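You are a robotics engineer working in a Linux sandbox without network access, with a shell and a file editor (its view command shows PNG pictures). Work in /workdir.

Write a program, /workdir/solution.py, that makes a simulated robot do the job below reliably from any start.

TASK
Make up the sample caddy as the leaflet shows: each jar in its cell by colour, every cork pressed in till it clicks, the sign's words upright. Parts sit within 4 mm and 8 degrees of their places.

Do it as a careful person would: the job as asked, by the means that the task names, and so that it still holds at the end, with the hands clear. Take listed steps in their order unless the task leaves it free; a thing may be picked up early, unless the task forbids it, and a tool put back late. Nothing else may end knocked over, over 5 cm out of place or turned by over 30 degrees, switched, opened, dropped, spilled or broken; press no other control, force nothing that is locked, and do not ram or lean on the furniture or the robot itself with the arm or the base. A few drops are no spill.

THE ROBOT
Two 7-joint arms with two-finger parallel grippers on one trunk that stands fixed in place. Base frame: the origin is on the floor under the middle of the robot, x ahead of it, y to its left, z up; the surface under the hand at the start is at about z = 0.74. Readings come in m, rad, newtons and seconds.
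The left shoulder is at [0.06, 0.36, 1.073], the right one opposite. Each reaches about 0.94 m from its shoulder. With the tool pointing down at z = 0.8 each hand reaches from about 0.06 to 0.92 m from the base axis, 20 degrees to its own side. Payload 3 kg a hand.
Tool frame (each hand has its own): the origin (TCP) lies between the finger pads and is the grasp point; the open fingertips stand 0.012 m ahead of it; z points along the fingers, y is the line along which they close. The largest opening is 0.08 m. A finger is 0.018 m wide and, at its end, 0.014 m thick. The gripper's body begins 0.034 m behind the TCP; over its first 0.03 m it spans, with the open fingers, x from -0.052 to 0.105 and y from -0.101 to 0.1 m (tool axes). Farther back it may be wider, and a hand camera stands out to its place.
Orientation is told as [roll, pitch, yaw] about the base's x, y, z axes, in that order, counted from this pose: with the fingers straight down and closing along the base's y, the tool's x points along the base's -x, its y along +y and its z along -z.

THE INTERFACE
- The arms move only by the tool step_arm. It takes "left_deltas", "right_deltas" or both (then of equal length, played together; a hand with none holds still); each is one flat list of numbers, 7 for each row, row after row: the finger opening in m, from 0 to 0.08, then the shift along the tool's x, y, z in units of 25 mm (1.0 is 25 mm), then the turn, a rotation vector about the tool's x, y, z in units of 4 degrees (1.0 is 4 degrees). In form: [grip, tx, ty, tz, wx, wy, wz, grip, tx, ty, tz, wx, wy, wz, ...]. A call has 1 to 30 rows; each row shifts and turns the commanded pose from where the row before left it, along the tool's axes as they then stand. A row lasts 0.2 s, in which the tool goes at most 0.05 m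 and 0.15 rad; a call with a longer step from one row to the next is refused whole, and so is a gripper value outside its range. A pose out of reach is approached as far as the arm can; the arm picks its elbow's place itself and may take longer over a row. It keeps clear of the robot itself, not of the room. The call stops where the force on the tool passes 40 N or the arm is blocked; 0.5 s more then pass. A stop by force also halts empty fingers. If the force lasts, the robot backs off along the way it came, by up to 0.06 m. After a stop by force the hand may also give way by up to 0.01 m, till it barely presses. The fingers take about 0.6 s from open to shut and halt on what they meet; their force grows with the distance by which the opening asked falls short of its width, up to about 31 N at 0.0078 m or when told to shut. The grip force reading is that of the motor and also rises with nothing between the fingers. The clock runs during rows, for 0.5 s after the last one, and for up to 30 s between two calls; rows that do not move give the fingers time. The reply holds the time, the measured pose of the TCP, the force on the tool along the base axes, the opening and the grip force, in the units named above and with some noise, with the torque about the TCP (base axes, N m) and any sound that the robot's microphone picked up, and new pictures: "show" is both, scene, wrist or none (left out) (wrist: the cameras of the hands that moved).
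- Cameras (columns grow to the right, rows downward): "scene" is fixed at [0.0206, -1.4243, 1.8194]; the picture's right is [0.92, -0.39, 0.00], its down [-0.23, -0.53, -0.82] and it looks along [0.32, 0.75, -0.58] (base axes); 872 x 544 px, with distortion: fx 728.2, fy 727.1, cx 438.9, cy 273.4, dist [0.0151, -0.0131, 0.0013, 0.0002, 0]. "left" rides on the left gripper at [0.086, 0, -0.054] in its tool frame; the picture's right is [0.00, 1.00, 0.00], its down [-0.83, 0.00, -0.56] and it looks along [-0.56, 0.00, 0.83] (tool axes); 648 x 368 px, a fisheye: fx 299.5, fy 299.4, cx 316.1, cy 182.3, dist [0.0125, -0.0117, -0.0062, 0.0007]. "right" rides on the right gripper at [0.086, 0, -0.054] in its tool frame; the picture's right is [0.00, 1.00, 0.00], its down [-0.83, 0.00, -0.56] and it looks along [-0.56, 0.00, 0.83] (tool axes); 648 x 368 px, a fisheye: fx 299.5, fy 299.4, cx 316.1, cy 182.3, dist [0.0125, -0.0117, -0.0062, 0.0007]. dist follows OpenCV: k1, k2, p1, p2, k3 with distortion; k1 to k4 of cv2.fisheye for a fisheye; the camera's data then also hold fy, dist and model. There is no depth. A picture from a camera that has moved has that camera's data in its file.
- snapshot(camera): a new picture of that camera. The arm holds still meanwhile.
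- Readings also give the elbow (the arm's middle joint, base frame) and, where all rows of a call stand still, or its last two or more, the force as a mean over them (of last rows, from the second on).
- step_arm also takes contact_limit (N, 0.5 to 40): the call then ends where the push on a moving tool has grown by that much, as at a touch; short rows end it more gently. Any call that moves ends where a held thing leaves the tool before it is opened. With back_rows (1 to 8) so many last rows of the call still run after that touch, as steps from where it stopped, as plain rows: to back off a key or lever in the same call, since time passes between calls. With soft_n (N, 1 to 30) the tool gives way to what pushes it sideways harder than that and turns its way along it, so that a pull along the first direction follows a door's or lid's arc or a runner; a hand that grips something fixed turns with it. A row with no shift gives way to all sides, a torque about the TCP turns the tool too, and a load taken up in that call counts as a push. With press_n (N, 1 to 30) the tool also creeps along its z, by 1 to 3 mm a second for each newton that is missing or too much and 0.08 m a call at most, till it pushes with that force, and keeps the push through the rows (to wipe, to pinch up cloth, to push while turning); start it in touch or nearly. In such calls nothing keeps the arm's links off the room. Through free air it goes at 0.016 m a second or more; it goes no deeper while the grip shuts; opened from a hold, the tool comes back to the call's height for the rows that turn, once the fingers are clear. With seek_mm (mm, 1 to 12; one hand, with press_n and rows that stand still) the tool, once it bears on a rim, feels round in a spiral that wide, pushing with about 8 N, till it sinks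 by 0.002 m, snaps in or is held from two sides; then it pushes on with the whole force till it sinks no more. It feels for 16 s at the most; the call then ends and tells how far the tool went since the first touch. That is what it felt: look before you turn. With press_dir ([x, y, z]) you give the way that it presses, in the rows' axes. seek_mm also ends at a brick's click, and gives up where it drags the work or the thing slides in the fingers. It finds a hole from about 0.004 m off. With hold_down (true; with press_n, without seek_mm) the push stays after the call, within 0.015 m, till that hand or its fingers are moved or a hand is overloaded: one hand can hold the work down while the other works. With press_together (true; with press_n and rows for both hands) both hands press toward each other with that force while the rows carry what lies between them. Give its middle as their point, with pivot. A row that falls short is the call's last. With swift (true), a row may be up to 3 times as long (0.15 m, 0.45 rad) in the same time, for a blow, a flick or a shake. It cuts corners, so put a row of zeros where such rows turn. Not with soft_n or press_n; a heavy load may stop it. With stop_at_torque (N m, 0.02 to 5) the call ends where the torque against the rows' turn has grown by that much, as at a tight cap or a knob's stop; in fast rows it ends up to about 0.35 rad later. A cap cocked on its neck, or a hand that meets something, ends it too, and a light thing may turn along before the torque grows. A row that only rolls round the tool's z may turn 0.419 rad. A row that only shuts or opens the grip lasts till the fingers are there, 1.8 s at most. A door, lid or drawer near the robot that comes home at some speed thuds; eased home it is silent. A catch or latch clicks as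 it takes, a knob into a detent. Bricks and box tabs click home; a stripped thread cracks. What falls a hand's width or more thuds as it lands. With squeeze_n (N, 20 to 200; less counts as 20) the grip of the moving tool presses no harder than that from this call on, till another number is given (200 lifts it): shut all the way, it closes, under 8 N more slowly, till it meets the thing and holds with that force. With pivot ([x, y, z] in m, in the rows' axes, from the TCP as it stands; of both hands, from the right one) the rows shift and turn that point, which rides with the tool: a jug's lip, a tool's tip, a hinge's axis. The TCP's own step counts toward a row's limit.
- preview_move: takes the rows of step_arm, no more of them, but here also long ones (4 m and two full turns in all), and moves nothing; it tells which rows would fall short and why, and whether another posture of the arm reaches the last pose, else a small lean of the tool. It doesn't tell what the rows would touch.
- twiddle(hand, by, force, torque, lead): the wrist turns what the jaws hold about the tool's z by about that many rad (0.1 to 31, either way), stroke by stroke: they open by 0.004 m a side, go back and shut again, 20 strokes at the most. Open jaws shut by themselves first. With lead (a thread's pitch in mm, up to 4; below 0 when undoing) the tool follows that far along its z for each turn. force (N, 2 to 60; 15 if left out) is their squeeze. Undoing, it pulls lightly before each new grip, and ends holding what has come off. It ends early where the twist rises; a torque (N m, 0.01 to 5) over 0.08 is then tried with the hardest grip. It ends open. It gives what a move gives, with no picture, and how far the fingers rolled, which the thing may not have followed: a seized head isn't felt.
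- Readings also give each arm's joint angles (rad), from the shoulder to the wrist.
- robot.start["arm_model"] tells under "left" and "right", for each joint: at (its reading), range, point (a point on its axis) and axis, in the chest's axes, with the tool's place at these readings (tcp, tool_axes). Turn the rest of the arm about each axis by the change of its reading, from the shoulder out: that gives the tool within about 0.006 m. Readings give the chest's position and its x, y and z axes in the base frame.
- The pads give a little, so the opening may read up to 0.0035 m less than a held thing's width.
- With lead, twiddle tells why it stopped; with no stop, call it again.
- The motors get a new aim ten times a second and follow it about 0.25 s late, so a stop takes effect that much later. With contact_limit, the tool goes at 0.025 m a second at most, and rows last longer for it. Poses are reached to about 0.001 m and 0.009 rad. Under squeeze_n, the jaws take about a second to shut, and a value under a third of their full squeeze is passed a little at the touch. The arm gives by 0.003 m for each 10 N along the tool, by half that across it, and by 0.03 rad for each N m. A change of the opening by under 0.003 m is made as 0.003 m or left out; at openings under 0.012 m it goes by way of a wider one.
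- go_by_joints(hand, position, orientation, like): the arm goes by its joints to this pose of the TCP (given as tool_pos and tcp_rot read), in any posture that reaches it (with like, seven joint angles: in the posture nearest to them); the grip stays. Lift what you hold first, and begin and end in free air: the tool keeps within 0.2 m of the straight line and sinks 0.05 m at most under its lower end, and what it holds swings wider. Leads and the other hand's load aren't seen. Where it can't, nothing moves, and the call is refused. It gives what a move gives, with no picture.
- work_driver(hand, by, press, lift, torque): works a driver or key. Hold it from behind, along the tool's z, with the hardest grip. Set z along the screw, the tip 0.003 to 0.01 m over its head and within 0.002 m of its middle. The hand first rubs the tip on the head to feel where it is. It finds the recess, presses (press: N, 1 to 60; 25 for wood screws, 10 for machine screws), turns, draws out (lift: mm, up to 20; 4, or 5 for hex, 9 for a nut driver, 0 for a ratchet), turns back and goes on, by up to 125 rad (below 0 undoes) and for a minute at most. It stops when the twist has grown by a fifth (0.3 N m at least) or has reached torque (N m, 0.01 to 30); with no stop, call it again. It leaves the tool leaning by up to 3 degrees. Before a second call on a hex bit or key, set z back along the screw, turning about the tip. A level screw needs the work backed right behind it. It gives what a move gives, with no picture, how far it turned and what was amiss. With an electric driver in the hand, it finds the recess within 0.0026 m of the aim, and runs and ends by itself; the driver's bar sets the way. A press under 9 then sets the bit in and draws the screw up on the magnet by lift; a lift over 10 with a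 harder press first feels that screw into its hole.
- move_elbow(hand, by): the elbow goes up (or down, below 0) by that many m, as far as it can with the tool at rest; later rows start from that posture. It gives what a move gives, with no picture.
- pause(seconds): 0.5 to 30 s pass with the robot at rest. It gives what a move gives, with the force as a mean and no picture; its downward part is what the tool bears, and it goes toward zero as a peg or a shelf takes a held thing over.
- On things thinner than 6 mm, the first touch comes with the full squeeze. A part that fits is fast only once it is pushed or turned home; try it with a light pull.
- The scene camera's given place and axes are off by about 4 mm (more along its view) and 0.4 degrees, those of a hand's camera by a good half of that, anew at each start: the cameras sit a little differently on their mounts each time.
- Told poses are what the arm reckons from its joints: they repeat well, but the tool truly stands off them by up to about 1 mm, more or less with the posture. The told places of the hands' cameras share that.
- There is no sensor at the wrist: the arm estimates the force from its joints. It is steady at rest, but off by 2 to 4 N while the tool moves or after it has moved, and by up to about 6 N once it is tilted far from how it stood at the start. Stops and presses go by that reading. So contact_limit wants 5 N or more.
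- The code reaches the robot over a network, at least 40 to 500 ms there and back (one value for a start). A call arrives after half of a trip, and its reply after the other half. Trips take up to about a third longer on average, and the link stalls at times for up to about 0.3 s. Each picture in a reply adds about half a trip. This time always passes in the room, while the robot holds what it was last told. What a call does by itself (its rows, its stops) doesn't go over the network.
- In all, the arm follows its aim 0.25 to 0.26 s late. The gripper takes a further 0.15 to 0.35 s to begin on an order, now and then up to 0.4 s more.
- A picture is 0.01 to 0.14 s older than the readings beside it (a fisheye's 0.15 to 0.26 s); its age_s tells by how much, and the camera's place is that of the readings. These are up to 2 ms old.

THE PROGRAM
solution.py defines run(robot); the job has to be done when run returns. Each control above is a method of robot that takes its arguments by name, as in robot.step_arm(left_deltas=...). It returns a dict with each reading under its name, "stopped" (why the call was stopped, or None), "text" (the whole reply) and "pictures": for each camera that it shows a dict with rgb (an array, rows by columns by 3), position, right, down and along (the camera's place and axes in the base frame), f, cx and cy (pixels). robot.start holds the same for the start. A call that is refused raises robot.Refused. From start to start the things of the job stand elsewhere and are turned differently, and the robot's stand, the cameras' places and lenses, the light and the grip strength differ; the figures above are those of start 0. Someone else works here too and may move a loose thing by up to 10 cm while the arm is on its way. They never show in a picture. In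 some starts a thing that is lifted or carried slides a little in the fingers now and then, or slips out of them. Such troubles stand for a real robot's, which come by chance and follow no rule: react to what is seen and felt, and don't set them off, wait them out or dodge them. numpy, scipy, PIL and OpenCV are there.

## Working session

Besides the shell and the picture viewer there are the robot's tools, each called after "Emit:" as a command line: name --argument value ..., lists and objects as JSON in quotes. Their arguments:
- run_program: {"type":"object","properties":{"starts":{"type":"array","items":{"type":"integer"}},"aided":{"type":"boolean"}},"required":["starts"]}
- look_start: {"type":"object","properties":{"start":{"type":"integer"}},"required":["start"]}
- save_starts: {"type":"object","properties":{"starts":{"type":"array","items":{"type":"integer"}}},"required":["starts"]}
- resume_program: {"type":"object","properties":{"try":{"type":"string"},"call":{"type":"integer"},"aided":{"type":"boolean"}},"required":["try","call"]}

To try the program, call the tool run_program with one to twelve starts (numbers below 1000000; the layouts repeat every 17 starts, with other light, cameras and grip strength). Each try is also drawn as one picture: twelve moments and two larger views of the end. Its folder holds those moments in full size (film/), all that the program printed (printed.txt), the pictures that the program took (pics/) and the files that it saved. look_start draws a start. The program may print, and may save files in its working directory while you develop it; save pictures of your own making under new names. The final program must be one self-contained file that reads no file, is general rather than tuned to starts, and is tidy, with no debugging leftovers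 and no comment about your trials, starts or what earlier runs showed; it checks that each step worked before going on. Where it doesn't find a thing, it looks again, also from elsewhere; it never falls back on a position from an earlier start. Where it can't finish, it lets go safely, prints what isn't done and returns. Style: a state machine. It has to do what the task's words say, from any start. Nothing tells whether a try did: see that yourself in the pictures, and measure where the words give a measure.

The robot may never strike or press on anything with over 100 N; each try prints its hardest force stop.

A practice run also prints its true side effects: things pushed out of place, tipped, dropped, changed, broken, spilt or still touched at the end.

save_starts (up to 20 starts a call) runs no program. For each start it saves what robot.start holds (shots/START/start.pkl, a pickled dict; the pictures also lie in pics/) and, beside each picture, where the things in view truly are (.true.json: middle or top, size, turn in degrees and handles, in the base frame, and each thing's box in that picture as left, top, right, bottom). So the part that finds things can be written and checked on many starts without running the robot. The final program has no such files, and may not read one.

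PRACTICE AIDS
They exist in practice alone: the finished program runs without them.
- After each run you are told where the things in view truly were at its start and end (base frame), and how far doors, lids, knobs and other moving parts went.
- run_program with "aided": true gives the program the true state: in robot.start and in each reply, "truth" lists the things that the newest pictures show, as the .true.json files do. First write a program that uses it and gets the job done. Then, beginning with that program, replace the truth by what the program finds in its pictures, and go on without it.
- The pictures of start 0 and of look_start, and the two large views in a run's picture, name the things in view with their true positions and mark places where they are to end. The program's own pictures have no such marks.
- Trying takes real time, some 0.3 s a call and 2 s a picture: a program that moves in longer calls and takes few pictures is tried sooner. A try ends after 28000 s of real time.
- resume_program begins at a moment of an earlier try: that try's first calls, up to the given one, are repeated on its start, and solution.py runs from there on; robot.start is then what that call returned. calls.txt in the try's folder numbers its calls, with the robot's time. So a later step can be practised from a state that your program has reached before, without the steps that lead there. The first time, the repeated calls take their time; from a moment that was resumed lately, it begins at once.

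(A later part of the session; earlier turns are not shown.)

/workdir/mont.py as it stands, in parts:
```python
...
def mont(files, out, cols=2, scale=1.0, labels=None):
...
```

View /workdir/v/a.png

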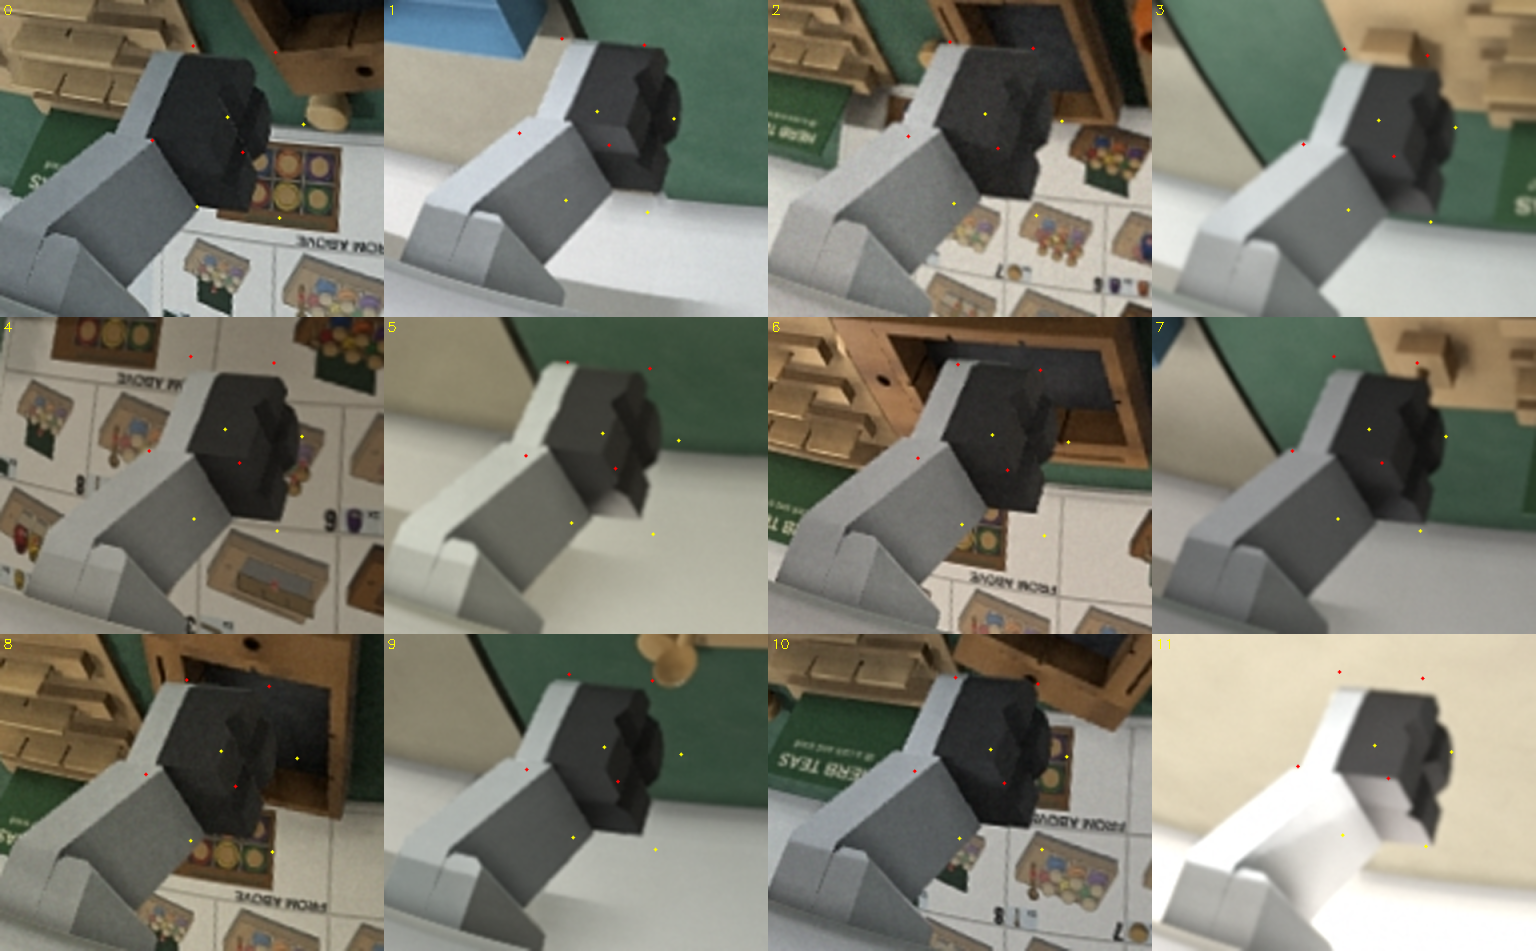

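```bash
cd /workdir; ls; ls dev runs; cat dev/base.py
```

```text
dev
mont.py
pics
runs
shots
solution.py
start0
v
dev:
D.pkl
base.py
m1.py
p1.py
p2.py
p3.py
p4.py
tools.py

runs:
002_start15
003_start15
004_start15
005_start9
006_start16
006_start9
import math
import numpy as np
import cv2
from scipy.spatial.transform import Rotation, Slerp

DOWN = np.diag([-1.0, 1.0, -1.0])
rad = math.radians

def unit(v):
    v = np.asarray(v, float)
    return v / np.linalg.norm(v)
def rot(v):
    return cv2.Rodrigues(np.asarray(v, float))[0]
def rotvec(R):
    return Rotation.from_matrix(R).as_rotvec()
def rz(a): return rot([0, 0, a])
def ry(a): return rot([0, a, 0])
def rx(a): return rot([a, 0, 0])
def from_rpy(r): return Rotation.from_euler('xyz', r).as_matrix() @ DOWN
def to_rpy(R): return Rotation.from_matrix(R @ DOWN.T).as_euler('xyz')

class Kin:
    def __init__(s, m, chest):
        s.at = np.array(m['at']); s.rng = np.array(m['range'])
        s.pt = np.array(m['point']) + chest
        s.ax = np.array([unit(a) for a in m['axis']])
        s.tcp = np.array(m['tcp']) + chest
        s.R = np.array(m['tool_axes']).T
        u,_,vt=np.linalg.svd(s.R); s.R=u@vt
    def fk(s, q):
        R = np.eye(3); t = np.zeros(3); P = np.empty((7,3)); A = np.empty((7,3))
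        for i in range(7):
            P[i] = R @ s.pt[i] + t; A[i] = R @ s.ax[i]
            Ri = rot(s.ax[i] * (q[i] - s.at[i]))
            t = t + R @ (s.pt[i] - Ri @ s.pt[i]); R = R @ Ri
        return R @ s.tcp + t, R @ s.R, P, A
    def ik(s, p, R, q0, n=80):
        q = np.array(q0, float)
        for _ in range(n):
            pp, RR, P, A = s.fk(q)
            e = np.r_[p - pp, 0.3 * cv2.Rodrigues(R @ RR.T)[0].ravel()]
            if np.linalg.norm(e) < 1e-4: break
            J = np.vstack([np.cross(A, pp - P).T, 0.3 * A.T])
            dq = J.T @ np.linalg.solve(J @ J.T + 1e-4 * np.eye(6), e)
            dq *= min(1, 0.3 / np.abs(dq).max())
            q = np.clip(q + dq, s.rng[:, 0] + 0.03, s.rng[:, 1] - 0.03)
        return q, np.linalg.norm(e)

class Bot:
    def __init__(s, robot):
        s.r = robot; s.last = robot.start
        s.grip = {h: 0.08 for h in ('left', 'right')}
        s.cmd = {h: s.pose(h) for h in ('left', 'right')}
    def pose(s, h):
        return np.array(s.last[h + '_tool_pos']), from_rpy(s.last[h + '_tcp_rot'])
    def rows(s, h, way, v=0.04, w=0.12):
        p, R = s.cmd[h]; out = []
        for (p1, R1) in way:
            p1 = np.asarray(p1, float)
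            rv = rotvec(R.T @ R1)
            n = max(1, math.ceil(np.linalg.norm(p1 - p) / v - 1e-6), math.ceil(np.linalg.norm(rv) / w - 1e-6))
            d = (p1 - p) / n
            for k in range(n):
                out.append([s.grip[h], *(R.T @ d / 0.025), *(rv / n / rad(4))])
                R = R @ rot(rv / n)
            p = p1
        return out
    def step(s, h, rows, **kw):
        show = kw.pop('show', None)
        for i in range(0, len(rows), 30):
            k = dict(kw)
            if show and i + 30 >= len(rows): k['show'] = show
            s.last = s.r.step_arm(**{h + '_deltas': [float(x) for r in rows[i:i + 30] for x in r]}, **k)
            p, R = s.cmd[h]
            for r in rows[i:i + 30]:
                p = p + R @ np.array(r[1:4]) * 0.025; R = R @ rot(np.array(r[4:7]) * rad(4))
            s.cmd[h] = (p, R)
            extra = [l for l in s.last['text'].split('\n') if not l.startswith(('time_s', 'left_', 'right_', 'chest', 'left joints', 'right joints', 'pictures', 'stops so far'))]
            if extra: print('   TEXT', extra)
            if s.last['stopped'] or 'press_n' in kw or 'soft_n' in kw:
                s.cmd[h] = s.pose(h) if 'now the measured' in s.last['text'] else (s.pose(h)[0], R)
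                break
        return s.last
    def go(s, h, p, R, v=0.04, w=0.12, **kw):
        r = s.step(h, s.rows(h, [(p, R)], v, w), **kw)
        pp, RR = s.pose(h)
        print(h, 'go', np.round(p, 4), 'err', np.round((pp - p) * 1000, 1), np.round(np.degrees(rotvec(RR @ R.T)), 2), 'F', r[h + '_ft_force'], r[h + '_moment'], 'w', r[h + '_gripper_width'], 't', r['time_s'])
        return r
    def hand(s, h, g, n=1, **kw):
        s.grip[h] = g
        r = s.step(h, [[g, 0, 0, 0, 0, 0, 0]] * n, **kw)
        print(h, 'grip', g, '->', r[h + '_gripper_width'], r[h + '_grip_force'], r[h + '_ft_force'], r[h + '_moment'], 't', r['time_s'])
        return r
    def snap(s, c):
        return s.r.snapshot(camera=c)
    def truth(s, name):
        for t in s.last['truth']:
            if name in t['name']: print('   TRUE', t['name'], t['centre'], t['yaw'], t['tilt'], t['foot_top_z'])
def T(yaw=0, tilt=0, side=0):
    return ry(-rad(tilt)) @ rx(rad(side)) @ rz(rad(yaw)) @ DOWN
```

```bash
cd /workdir; cat dev/tools.py; cat dev/m1.py; cat mont.py; cat dev/p4.py
```

```text
import json, cv2, numpy as np, sys
sys.path.insert(0,'/workdir')
from mont import mont
def loadpic(path):
    d=json.load(open(path+'.json'))
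    d={k:(np.array(v) if isinstance(v,list) else v) for k,v in d.items()}
    d['rgb']=cv2.imread(path+'.png')[:,:,::-1].copy()
    return d
class Cam:
    def __init__(s,p):
        s.rgb=p['rgb']; s.pos=np.array(p['position'],float)
        R=np.array([p['right'],p['down'],p['along']],float).T
        u,_,vt=np.linalg.svd(R); s.R=u@vt
        s.f=np.array([p['f'],p['fy']]); s.c=np.array([p['cx'],p['cy']]); s.k=np.array(p['dist']); s.fish=p['model']=='fisheye'
    def proj(s,P):
        c=(np.asarray(P,float)-s.pos)@s.R
        k=s.k
        if s.fish:
            r=np.hypot(c[...,0],c[...,1])+1e-12; th=np.arctan2(r,c[...,2]); t2=th*th
            d=th*(1+t2*(k[0]+t2*(k[1]+t2*(k[2]+t2*k[3]))))
            return c[...,:2]*(d/r)[...,None]*s.f+s.c
        x=c[...,0]/c[...,2]; y=c[...,1]/c[...,2]; r2=x*x+y*y
        g=1+r2*(k[0]+r2*(k[1]+r2*k[4]))
        return np.stack([x*g+2*k[2]*x*y+k[3]*(r2+2*x*x),y*g+k[2]*(r2+2*y*y)+2*k[3]*x*y],-1)*s.f+s.c
    def ray(s,uv):
        uv=np.asarray(uv,float).reshape(-1,1,2)
        K=np.array([[s.f[0],0,s.c[0]],[0,s.f[1],s.c[1]],[0,0,1]])
        n=(cv2.fisheye.undistortPoints(uv,K,s.k) if s.fish else cv2.undistortPoints(uv,K,s.k)).reshape(-1,2)
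        d=np.c_[n,np.ones(len(n))]@s.R.T
        return d/np.linalg.norm(d,axis=1)[:,None]
    def onz(s,uv,z):
        d=s.ray(uv); return s.pos+d*((z-s.pos[2])/d[:,2])[:,None]
def rect(cam,o,u,v,ur,vr,res=0.0002,grid=0.01,gain=1.0):
    """picture on plane o+a*u+b*v; a to the right, b upward"""
    a=np.arange(ur[0],ur[1],res); b=np.arange(vr[1],vr[0],-res)
    A,B=np.meshgrid(a,b)
    P=np.array(o)+A[...,None]*np.array(u)+B[...,None]*np.array(v)
    uv=cam.proj(P).astype(np.float32)
    im=cv2.remap(cam.rgb[:,:,::-1],uv[...,0],uv[...,1],cv2.INTER_CUBIC)
    im=np.clip(im*float(gain),0,255).astype(np.uint8)
    if grid:
        ga=np.arange(np.ceil(ur[0]/grid),ur[1]/grid)*grid; gb=np.arange(np.ceil(vr[0]/grid),vr[1]/grid)*grid
        for x in ga:
            for y in gb:
                cv2.circle(im,(int(round((x-ur[0])/res)),int(round((vr[1]-y)/res))),1,(0,255,255),-1)
        for x in ga[::2]: cv2.putText(im,'%d'%round(x*1000),(int((x-ur[0])/res)-8,im.shape[0]-4),0,0.4,(255,255,0),1)
        for y in gb[::2]: cv2.putText(im,'%d'%round(y*1000),(2,int((vr[1]-y)/res)+4),0,0.4,(255,255,0),1)
    return im
from tools import *
from base import *
from scipy.optimize import least_squares
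from scipy.ndimage import map_coordinates
import copy
R='/workdir/runs/003_start15/pics/'
names=['004_left','011_left','014_left','016_left','020_left','022_left','026_left','029_left']
cams=[Cam(loadpic(R+n)) for n in names]
DF=float(sys.argv[1])
D=dict(cx=.746,cy=.068,yaw=-np.pi/2,top=.779,L=.098,W=.065,ix0=-.0875,ix1=.056,iy0=-.055,iy1=.040,sx0=-.081,sx1=.05,sy0=.0545,sy1=.058,hx=.0805,hy=-.0075,hr=.0055,fl=.750,bl=.750,
  g1=-.0403,g2=.0085,gw=.0018,gd=.004,tx=0,ty=0,tz=0,rx=0,ry=0,rz=0,df=0,dk=0)
K=list(D)
def segs(d):
    S=[]; t=d['top']
    def a(p,q,tag,nrm=None): S.append((np.array(p,float),np.array(q,float),tag,nrm))
    L,W=d['L'],d['W']
    for s in (-1,1):
        a((-L,s*W,t),(L,s*W,t),'o'); a((s*L,-W,t),(s*L,W,t),'o')
        a((-L,s*W,d['bl']),(L,s*W,d['bl']),'b',(0,s,0))
    for y,n in ((d['iy0'],1),(d['iy1'],-1)):
        for x0,x1 in ((d['ix0'],d['g1']-.003),(d['g1']+.003,d['g2']-.003),(d['g2']+.003,d['ix1'])):
            a((x0,y,t),(x1,y,t),'i'); a((x0,y,d['fl']),(x1,y,d['fl']),'f',(0,n,0))
        for g in (d['g1'],d['g2']):
            for s in (-1,1): a((g+s*d['gw'],y,t),(g+s*d['gw'],y,d['fl']),'g',(0,n,0))
    m=(d['iy0']+d['iy1'])/2
    for x,n in ((d['ix0'],1),(d['ix1'],-1)):
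        for y0,y1 in ((d['iy0'],m-.003),(m+.003,d['iy1'])):
            a((x,y0,t),(x,y1,t),'i'); a((x,y0,d['fl']),(x,y1,d['fl']),'f',(n,0,0))
        for s in (-1,1): a((x,m+s*d['gw'],t),(x,m+s*d['gw'],d['fl']),'g',(n,0,0))
    for y in (d['sy0'],d['sy1']): a((d['sx0'],y,t),(d['sx1'],y,t),'s')
    for x in (d['sx0'],d['sx1']): a((x,d['sy0'],t),(x,d['sy1'],t),'e')
    for k in range(12):
        a0,a1=k*np.pi/6-.05,k*np.pi/6+.05
        a((d['hx']+d['hr']*np.cos(a0),d['hy']+d['hr']*np.sin(a0),t),(d['hx']+d['hr']*np.cos(a1),d['hy']+d['hr']*np.sin(a1),t),'h')
    return S
S0=segs(D); NS=[max(1,int(np.linalg.norm(p-q)/.004)) for p,q,_,_ in S0]
def pts(d):
    P=[];T=[]
    for (p,q,_,_),n in zip(segs(d),NS):
        f=(np.arange(n)+1)/(n+1); P.append(p+f[:,None]*(q-p)); T.append(np.tile(unit(q-p),(n,1)))
    Rz=rz(d['yaw']); return np.vstack(P)@Rz.T+[d['cx'],d['cy'],0],np.vstack(T)@Rz.T
tags=np.concatenate([[s[2]]*n for s,n in zip(S0,NS)]); NR=np.vstack([[s[3] or (0,0,1)]*n for s,n in zip(S0,NS)])@rz(D['yaw']).T
def cc(c,d):
    c=copy.copy(c); c.pos=c.pos+c.R@[d['tx'],d['ty'],d['tz']]; c.R=c.R@rot([d['rx'],d['ry'],d['rz']]); c.f=c.f*(1+d['df']*DF); c.k=c.k+[d['dk']*DF,0,0,0]; return c
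def search(c,P,T,rng):
    uv=c.proj(P); t=c.proj(P+T*1e-4)-uv; t/=np.linalg.norm(t,axis=1)[:,None]; n=np.c_[-t[:,1],t[:,0]]
    s=np.arange(-rng-1,rng+1.01,.25)
    im=cv2.GaussianBlur(c.rgb.astype(np.float32),(0,0),.6)
    Q=uv[:,None]+n[:,None]*s[None,:,None]
    pr=cv2.remap(im,Q[...,0].astype(np.float32),Q[...,1].astype(np.float32),cv2.INTER_CUBIC)
    g=np.linalg.norm(pr[:,6:]-pr[:,:-6],axis=2); s=s[3:-3]
    k=np.argmax(g*np.exp(-.5*(s/rng/1.2)**2),1); k=np.clip(k,1,len(s)-2); i=np.arange(len(k))
    for _ in range(3):
        k=np.clip(k+(g[i,k+1]>g[i,k])-(g[i,k-1]>g[i,k]).astype(int),1,len(s)-2)
    a,b,e=g[i,k-1],g[i,k],g[i,k+1]; off=s[k]+.25*np.clip(.5*(a-e)/(a-2*b+e-1e-9),-1,1)
    ok=(b>8)&(uv[:,0]>30)&(uv[:,0]<610)&(uv[:,1]>3)&(uv[:,1]<245)&(k>1)&(k<len(s)-2)
    return uv+n*off[:,None],n,ok
for it,rng in enumerate([5,4,3,2,2,1.5,1.5,1.5]):
    if it==3: w=(D['ix1']-D['ix0']+.003)/3; D['g1']=D['ix0']+w-.0015; D['g2']=D['ix1']-w+.0015
    P,T=pts(D); obs=[]
    for c in cams:
        c2=cc(c,D); q,n,ok=search(c2,P,T,rng)
        ok&=((c2.pos-P)*NR).sum(1)>.01
        # visible through opening
        h=P+(c2.pos-P)*((D['top']-P[:,2])/(c2.pos[2]-P[:,2]))[:,None]; hl=(h-[D['cx'],D['cy'],0])@rz(D['yaw'])
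        ins=(hl[:,0]>D['ix0'])&(hl[:,0]<D['ix1'])&(hl[:,1]>D['iy0'])&(hl[:,1]<D['iy1'])
        ok&=ins|~np.isin(tags,['f','g'])
        if it<3: ok&=np.isin(tags,["o","i","h","f"])
        obs.append((q,n,ok))
    def res(x,ret=False):
        d=dict(zip(K,x)); P,_=pts(d)
        r=[((cc(c,d).proj(P)-q)*n).sum(1)[ok] for c,(q,n,ok) in zip(cams,obs)]
        if ret: return r
        return np.r_[np.concatenate(r),(x-x0)*30]
    x0=np.array([D[k] for k in K])
    o=least_squares(res,x0,loss='cauchy',f_scale=max(.3,rng/4),x_scale=1e-3,max_nfev=15); D=dict(zip(K,o.x))
print({k:round(float(v)*1000,2) for k,v in D.items()}); print([(len(r),round(float(np.median(abs(r))),2)) for r in res(o.x,True)])
import pickle; pickle.dump(D,open('D.pkl','wb'))

ims=[]
P,T=pts(D)
for c,(q,n,ok) in list(zip(cams,obs))[2:6]:
    im=cv2.resize(np.clip(c.rgb[:,:,::-1]*1.6,0,255).astype(np.uint8),None,fx=1.5,fy=1.5,interpolation=cv2.INTER_CUBIC)
    uv=cc(c,D).proj(P); r=((uv-q)*n).sum(1)
    for u,nn,rr in zip(uv[ok],n[ok],r[ok]):
        u=(u+.5)*1.5-.5; cv2.line(im,tuple(int(v*16) for v in u),tuple(int(v*16) for v in u-nn*np.clip(rr,-1,1)*10),(0,255,255),1,16,4)
    ims.append(im)
mont(ims,'../v/a.png',2)
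import sys, cv2, numpy as np
def mont(files, out, cols=2, scale=1.0, labels=None):
    ims=[cv2.imread(f) if isinstance(f,str) else f for f in files]
    ims=[cv2.resize(i,None,fx=scale,fy=scale,interpolation=cv2.INTER_CUBIC if scale>1 else cv2.INTER_AREA) for i in ims]
    h=max(i.shape[0] for i in ims); w=max(i.shape[1] for i in ims)
    rows=(len(ims)+cols-1)//cols
    M=np.zeros((rows*h,cols*w,3),np.uint8)
    for k,i in enumerate(ims):
        i=i.copy()
        lab=labels[k] if labels else (files[k][-28:] if isinstance(files[k],str) else str(k))
        cv2.putText(i,lab,(3,14),0,0.45,(0,255,255),1)
        M[(k//cols)*h:(k//cols)*h+i.shape[0],(k%cols)*w:(k%cols)*w+i.shape[1]]=i
    cv2.imwrite(out,M)
if __name__=='__main__':
    mont(sys.argv[4:],sys.argv[1],int(sys.argv[2]),float(sys.argv[3]))
def find(b,name): return [t for t in b.last['truth'] if name in t['name']]
def run(robot):
    b = Bot(robot)
    h='right'
    S=np.array(find(b,'sign')[0]['centre']); lean=8 if S[0]<0.9 else 27
    b.hand(h,0.04)
    R=T(90,lean,20); G=np.array([S[0],S[1]-0.015,0.862])
    b.go(h,G-[0.08,0.02,-0.08],R)
    b.go(h,G-[0.012,0,-0.03],R,v=0.02)
    b.go(h,G,R,v=0.01,show='wrist')
    b.hand(h,0.0,show='wrist'); b.truth('sign')
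    for k in range(6):
        b.go(h,G+[-0.0008*k*lean/8,0,0.005*(k+1)],R,v=0.005); b.truth('sign')
    b.go(h,G+[-0.05,0,0.09],R,v=0.02,show='wrist'); b.truth('sign'); b.truth('long')
    H=np.array([0.50,0.10,1.0])
    b.go('left',H+[0,0.055+0.08,0.08],T(-90,0,-40)); b.hand('left',0.03)
    b.go(h,H+[0,-0.015,0],T(90,0,20),v=0.03,show='both'); b.truth('sign')
    b.go('left',H+[0,0.050,-0.002],T(-90,0,-40),v=0.01,show='both')
    b.hand('left',0.0); b.hand(h,0.03); b.truth('sign')
    b.go(h,H+[0,-0.05,0.06],T(90,0,20),v=0.02); b.truth('sign')
    b.go('left',[0.45,0.35,1.0],T(-90,0,-40),show='wrist'); b.truth('sign')
    if S[0]>0.9: return
    b.hand(h,0.02)
    b.go(h,[0.80,-0.272,0.9],T(90,0,10))
    b.go(h,[0.841,-0.272,0.815],T(90,0,10),v=0.02)
    b.go(h,[0.841,-0.272,0.786],T(90,0,10),v=0.01,show='wrist')
    b.hand(h,0.0,show='wrist'); b.truth('long')
    b.go(h,[0.841,-0.272,0.815],T(90,0,10),v=0.005); b.truth('long')
    b.go(h,[0.80,-0.272,0.85],T(90,0,10),v=0.02,show='wrist'); b.truth('long')
    b.go(h,[0.7385,-0.016,0.84],T(90,0,10),v=0.03)
    for dx,dy in [(0.003,0),(0.002,0),(0.001,0),(0,0.003),(0,0.0015),(0,0)]:
        print('offset',dx,dy)
        b.go(h,[0.7385+dx,-0.016+dy,0.826],T(90,0,10),v=0.007,show='wrist' if dx+dy==0 else None)
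        b.go(h,[0.7385+dx,-0.016+dy,0.808],T(90,0,10),v=0.002,contact_limit=6); b.truth('long')
    b.go(h,[0.7385,-0.016,0.785],T(90,0,10),v=0.002,contact_limit=6,show='wrist'); b.truth('long')
    if b.pose(h)[0][2]>0.80:
        b.step(h,[[0,0,0,0,0,0,0]]*2,press_n=10,seek_mm=3,press_dir=[float(v) for v in b.cmd[h][1].T@[0,0,-1]],show='wrist'); print(b.pose(h)[0]); b.truth('long')
    b.hand(h,0.02); b.truth('long'); b.truth('caddy')
    b.go(h,b.cmd[h][0]+[0,0,0.06],T(90,0,10),show='wrist')
```

View /workdir/start0/pics/000_scene.png

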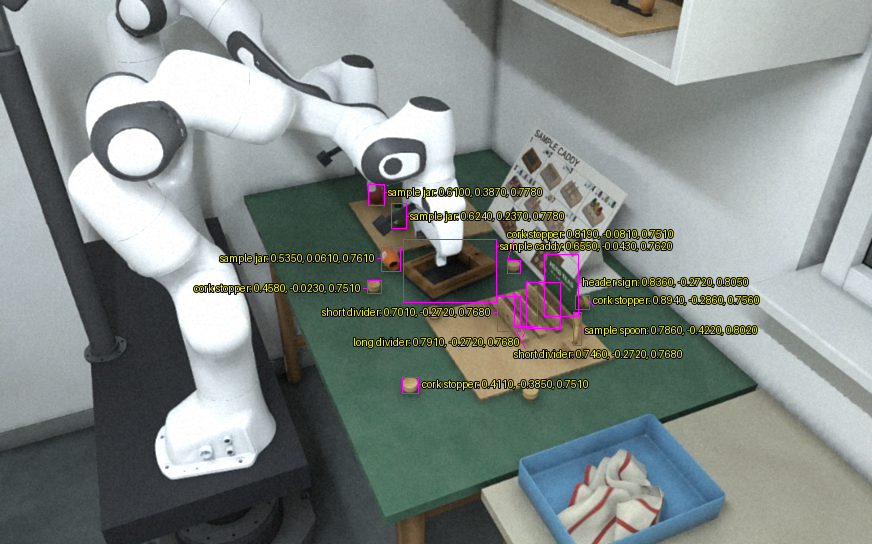

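```bash
cd /workdir; python3 -c "
import json
d=json.load(open('shots/0/pics/000_scene.true.json')) if False else None
import glob
print(glob.glob('shots/0/pics/*'))
for f in glob.glob('shots/0/pics/*scene*.true.json'):
    d=json.load(open(f))
    for t in (d if isinstance(d,list) else d.get('things',d)): print(t)
"; nproc; free -g; python3 -c "import numpy,scipy,cv2;print(numpy.__version__,scipy.__version__,cv2.__version__)"; python3 --version
```

```text
['shots/0/pics/000_scene.png', 'shots/0/pics/000_left.json', 'shots/0/pics/000_left.png', 'shots/0/pics/000_scene.json', 'shots/0/pics/000_scene.true.json', 'shots/0/pics/000_right.true.json', 'shots/0/pics/000_right.png', 'shots/0/pics/000_left.true.json', 'shots/0/pics/000_right.json']
{'name': 'sample caddy', 'centre': [0.655, -0.043, 0.762], 'size': [0.196, 0.13, 0.044], 'yaw': 12.0, 'tilt': 0, 'foot_top_z': [0.74, 0.784], 'box': [403, 239, 496, 302]}
{'name': 'long divider', 'centre': [0.791, -0.272, 0.768], 'size': [0.151, 0.003, 0.04], 'yaw': -90.0, 'tilt': 0, 'foot_top_z': [0.748, 0.788], 'box': [526, 282, 560, 328]}
{'name': 'short divider', 'centre': [0.746, -0.272, 0.768], 'size': [0.102, 0.003, 0.04], 'yaw': -90.0, 'tilt': 0, 'foot_top_z': [0.748, 0.788], 'box': [514, 291, 537, 326]}
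{'name': 'short divider', 'centre': [0.701, -0.272, 0.768], 'size': [0.102, 0.003, 0.04], 'yaw': -90.0, 'tilt': 0, 'foot_top_z': [0.748, 0.788], 'box': [497, 296, 520, 331]}
{'name': 'sample jar', 'centre': [0.624, 0.237, 0.778], 'size': [0.043, 0.043, 0.06], 'yaw': -80.0, 'tilt': 0, 'foot_top_z': [0.748, 0.808], 'box': [391, 203, 406, 228]}
{'name': 'sample jar', 'centre': [0.709, 0.365, 0.778], 'size': [0.043, 0.043, 0.06], 'yaw': 70.0, 'tilt': 0, 'foot_top_z': [0.748, 0.808]}
{'name': 'sample jar', 'centre': [0.61, 0.387, 0.778], 'size': [0.043, 0.043, 0.06], 'yaw': -141.0, 'tilt': 0, 'foot_top_z': [0.748, 0.808], 'box': [368, 184, 384, 205]}
{'name': 'sample jar', 'centre': [0.736, 0.165, 0.778], 'size': [0.043, 0.043, 0.06], 'yaw': -16.0, 'tilt': 0, 'foot_top_z': [0.748, 0.808]}
{'name': 'sample jar', 'centre': [0.535, 0.061, 0.761], 'size': [0.043, 0.043, 0.06], 'yaw': 175.0, 'tilt': 90, 'foot_top_z': [0.736, 0.786], 'box': [381, 247, 400, 271]}
{'name': 'sample jar', 'centre': [0.751, 0.258, 0.778], 'size': [0.043, 0.043, 0.06], 'yaw': -90.0, 'tilt': 0, 'foot_top_z': [0.748, 0.808]}
{'name': 'sample spoon', 'centre': [0.786, -0.422, 0.802], 'size': [0.025, 0.01, 0.109], 'yaw': -90.0, 'tilt': 0, 'foot_top_z': [0.748, 0.857], 'box': [573, 312, 581, 345]}
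{'name': 'header sign', 'centre': [0.836, -0.272, 0.805], 'size': [0.13, 0.003, 0.115], 'yaw': -90.0, 'tilt': 0, 'foot_top_z': [0.748, 0.863], 'box': [544, 254, 578, 316]}
{'name': 'cork stopper', 'centre': [0.411, -0.385, 0.751], 'size': [0.032, 0.032, 0.023], 'yaw': 25.0, 'tilt': 0, 'foot_top_z': [0.74, 0.763], 'box': [402, 377, 418, 393]}
{'name': 'cork stopper', 'centre': [0.894, -0.286, 0.756], 'size': [0.032, 0.032, 0.023], 'yaw': 64.0, 'tilt': 94, 'foot_top_z': [0.737, 0.775], 'box': [575, 295, 589, 309]}
{'name': 'cork stopper', 'centre': [0.458, -0.023, 0.751], 'size': [0.032, 0.032, 0.023], 'yaw': -99.0, 'tilt': 0, 'foot_top_z': [0.74, 0.763], 'box': [367, 280, 381, 293]}
{'name': 'cork stopper', 'centre': [0.819, -0.081, 0.751], 'size': [0.032, 0.032, 0.023], 'yaw': 173.0, 'tilt': 0, 'foot_top_z': [0.74, 0.763], 'box': [507, 260, 520, 273]}
2
               total        used        free      shared  buff/cache   available
Mem:               3           0           3           0           0           3
Swap:              0           0           0
2.3.5 1.16.1 4.12.0
Python 3.13.15
```

```bash
cd /workdir; cat > dev/lay.py <<'E'
import json,glob,numpy as np,cv2,sys
sys.path.insert(0,'/workdir')
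from mont import mont
def truth(s):
    out={}
    for c in ('scene','left','right'):
        d=json.load(open(f'/workdir/shots/{s}/pics/000_{c}.true.json'))
        for t in (d if isinstance(d,list) else d.get('things',d)): out[(t['name'],tuple(t['centre']))]=t
    return list(out.values())
if __name__=='__main__':
  ims=[]
  for s in range(17):
    im=np.full((300,480,3),255,np.uint8)
    P=lambda x,y:(int((0.65-y)*400-20),int((1.05-x)*400))
    for x in np.arange(.4,1.01,.1): cv2.line(im,P(x,.7),P(x,-.7),(230,230,230))
    for y in np.arange(-.5,.61,.1): cv2.line(im,P(.3,y),P(1.1,y),(230,230,230) if abs(y)>.01 else (150,150,150))
    j=0
    for t in truth(s):
        c=t['centre']; n=t['name']; a=np.radians(t['yaw'])
        if 'jar' in n:
            col=[(0,160,0),(0,220,220),(0,0,220),(160,0,160),(0,140,255),(220,80,0)][j%6]; j+=1
            cv2.circle(im,P(*c[:2]),9,col,-1 if t['tilt']<5 else 2)
        elif 'cork' in n: cv2.circle(im,P(*c[:2]),6,(60,110,160),-1 if t['tilt']<5 else 1); 
        else:
            u=np.array([np.cos(a),np.sin(a)])*t['size'][0]/2; v=np.array([-np.sin(a),np.cos(a)])*t['size'][1]/2
            q=[np.array(c[:2])+i*u+k*v for i,k in ((1,1),(1,-1),(-1,-1),(-1,1))]
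            cv2.polylines(im,[np.array([P(*p) for p in q])],True,(0,0,0),1)
            if 'caddy' in n: cv2.circle(im,P(*(np.array(c[:2])+u*.82)),2,(0,0,255),-1)
        if t['tilt']>5: cv2.putText(im,str(t['tilt']),P(c[0],c[1]-.025),0,.35,(0,0,255))
    cv2.putText(im,str(s),(5,290),0,.7,(0,0,0),2); cv2.rectangle(im,(0,0),(479,299),(0,0,0))
    ims.append(im)
  mont(ims,'/workdir/v/a.png',4,0.95,['']*17)
E
python3 dev/lay.py
```

```text
(no output)
```

View /workdir/v/a.png

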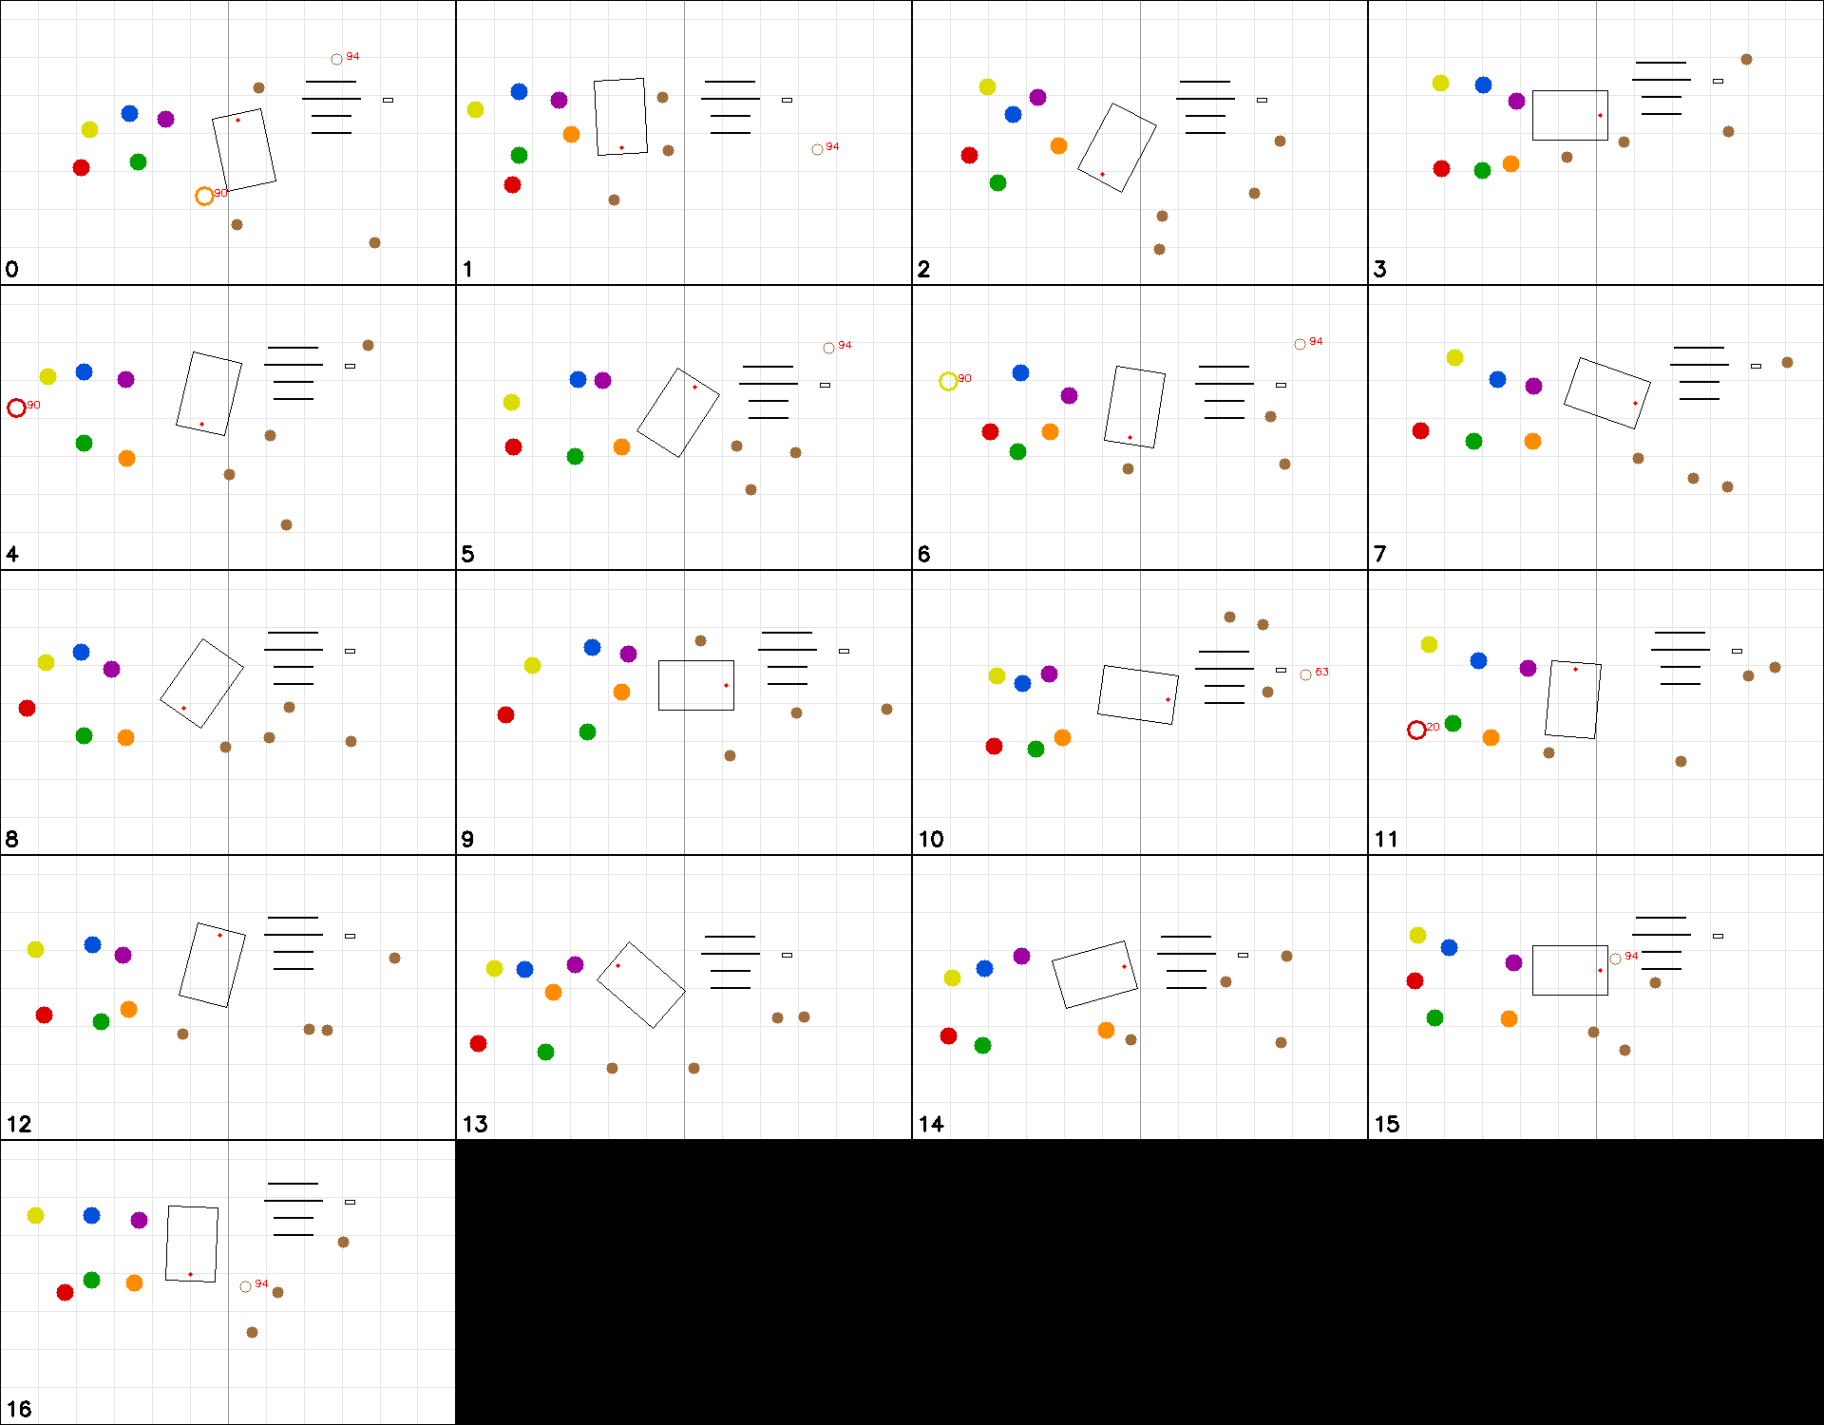

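```bash
cd /workdir; python3 -c "
from mont import mont
import cv2
mont([cv2.rotate(cv2.imread(f'shots/{s}/pics/000_right.png'),cv2.ROTATE_180) for s in range(16)],'v/a.png',4,0.72)
"; python3 -c "
from mont import mont
import cv2
R='/workdir/runs/003_start15/pics/'
import glob
fs=sorted(glob.glob(R+'*.png')); print([f[-13:-4] for f in fs])
"
```

```text
['/000_left', '000_right', '000_scene', '002_right', '/004_left', '/007_left', '/009_left', '/011_left', '/014_left', '/016_left', '/020_left', '/022_left', '/026_left', '/029_left', '032_right', '035_right', '037_right', '039_right', '043_right']
```

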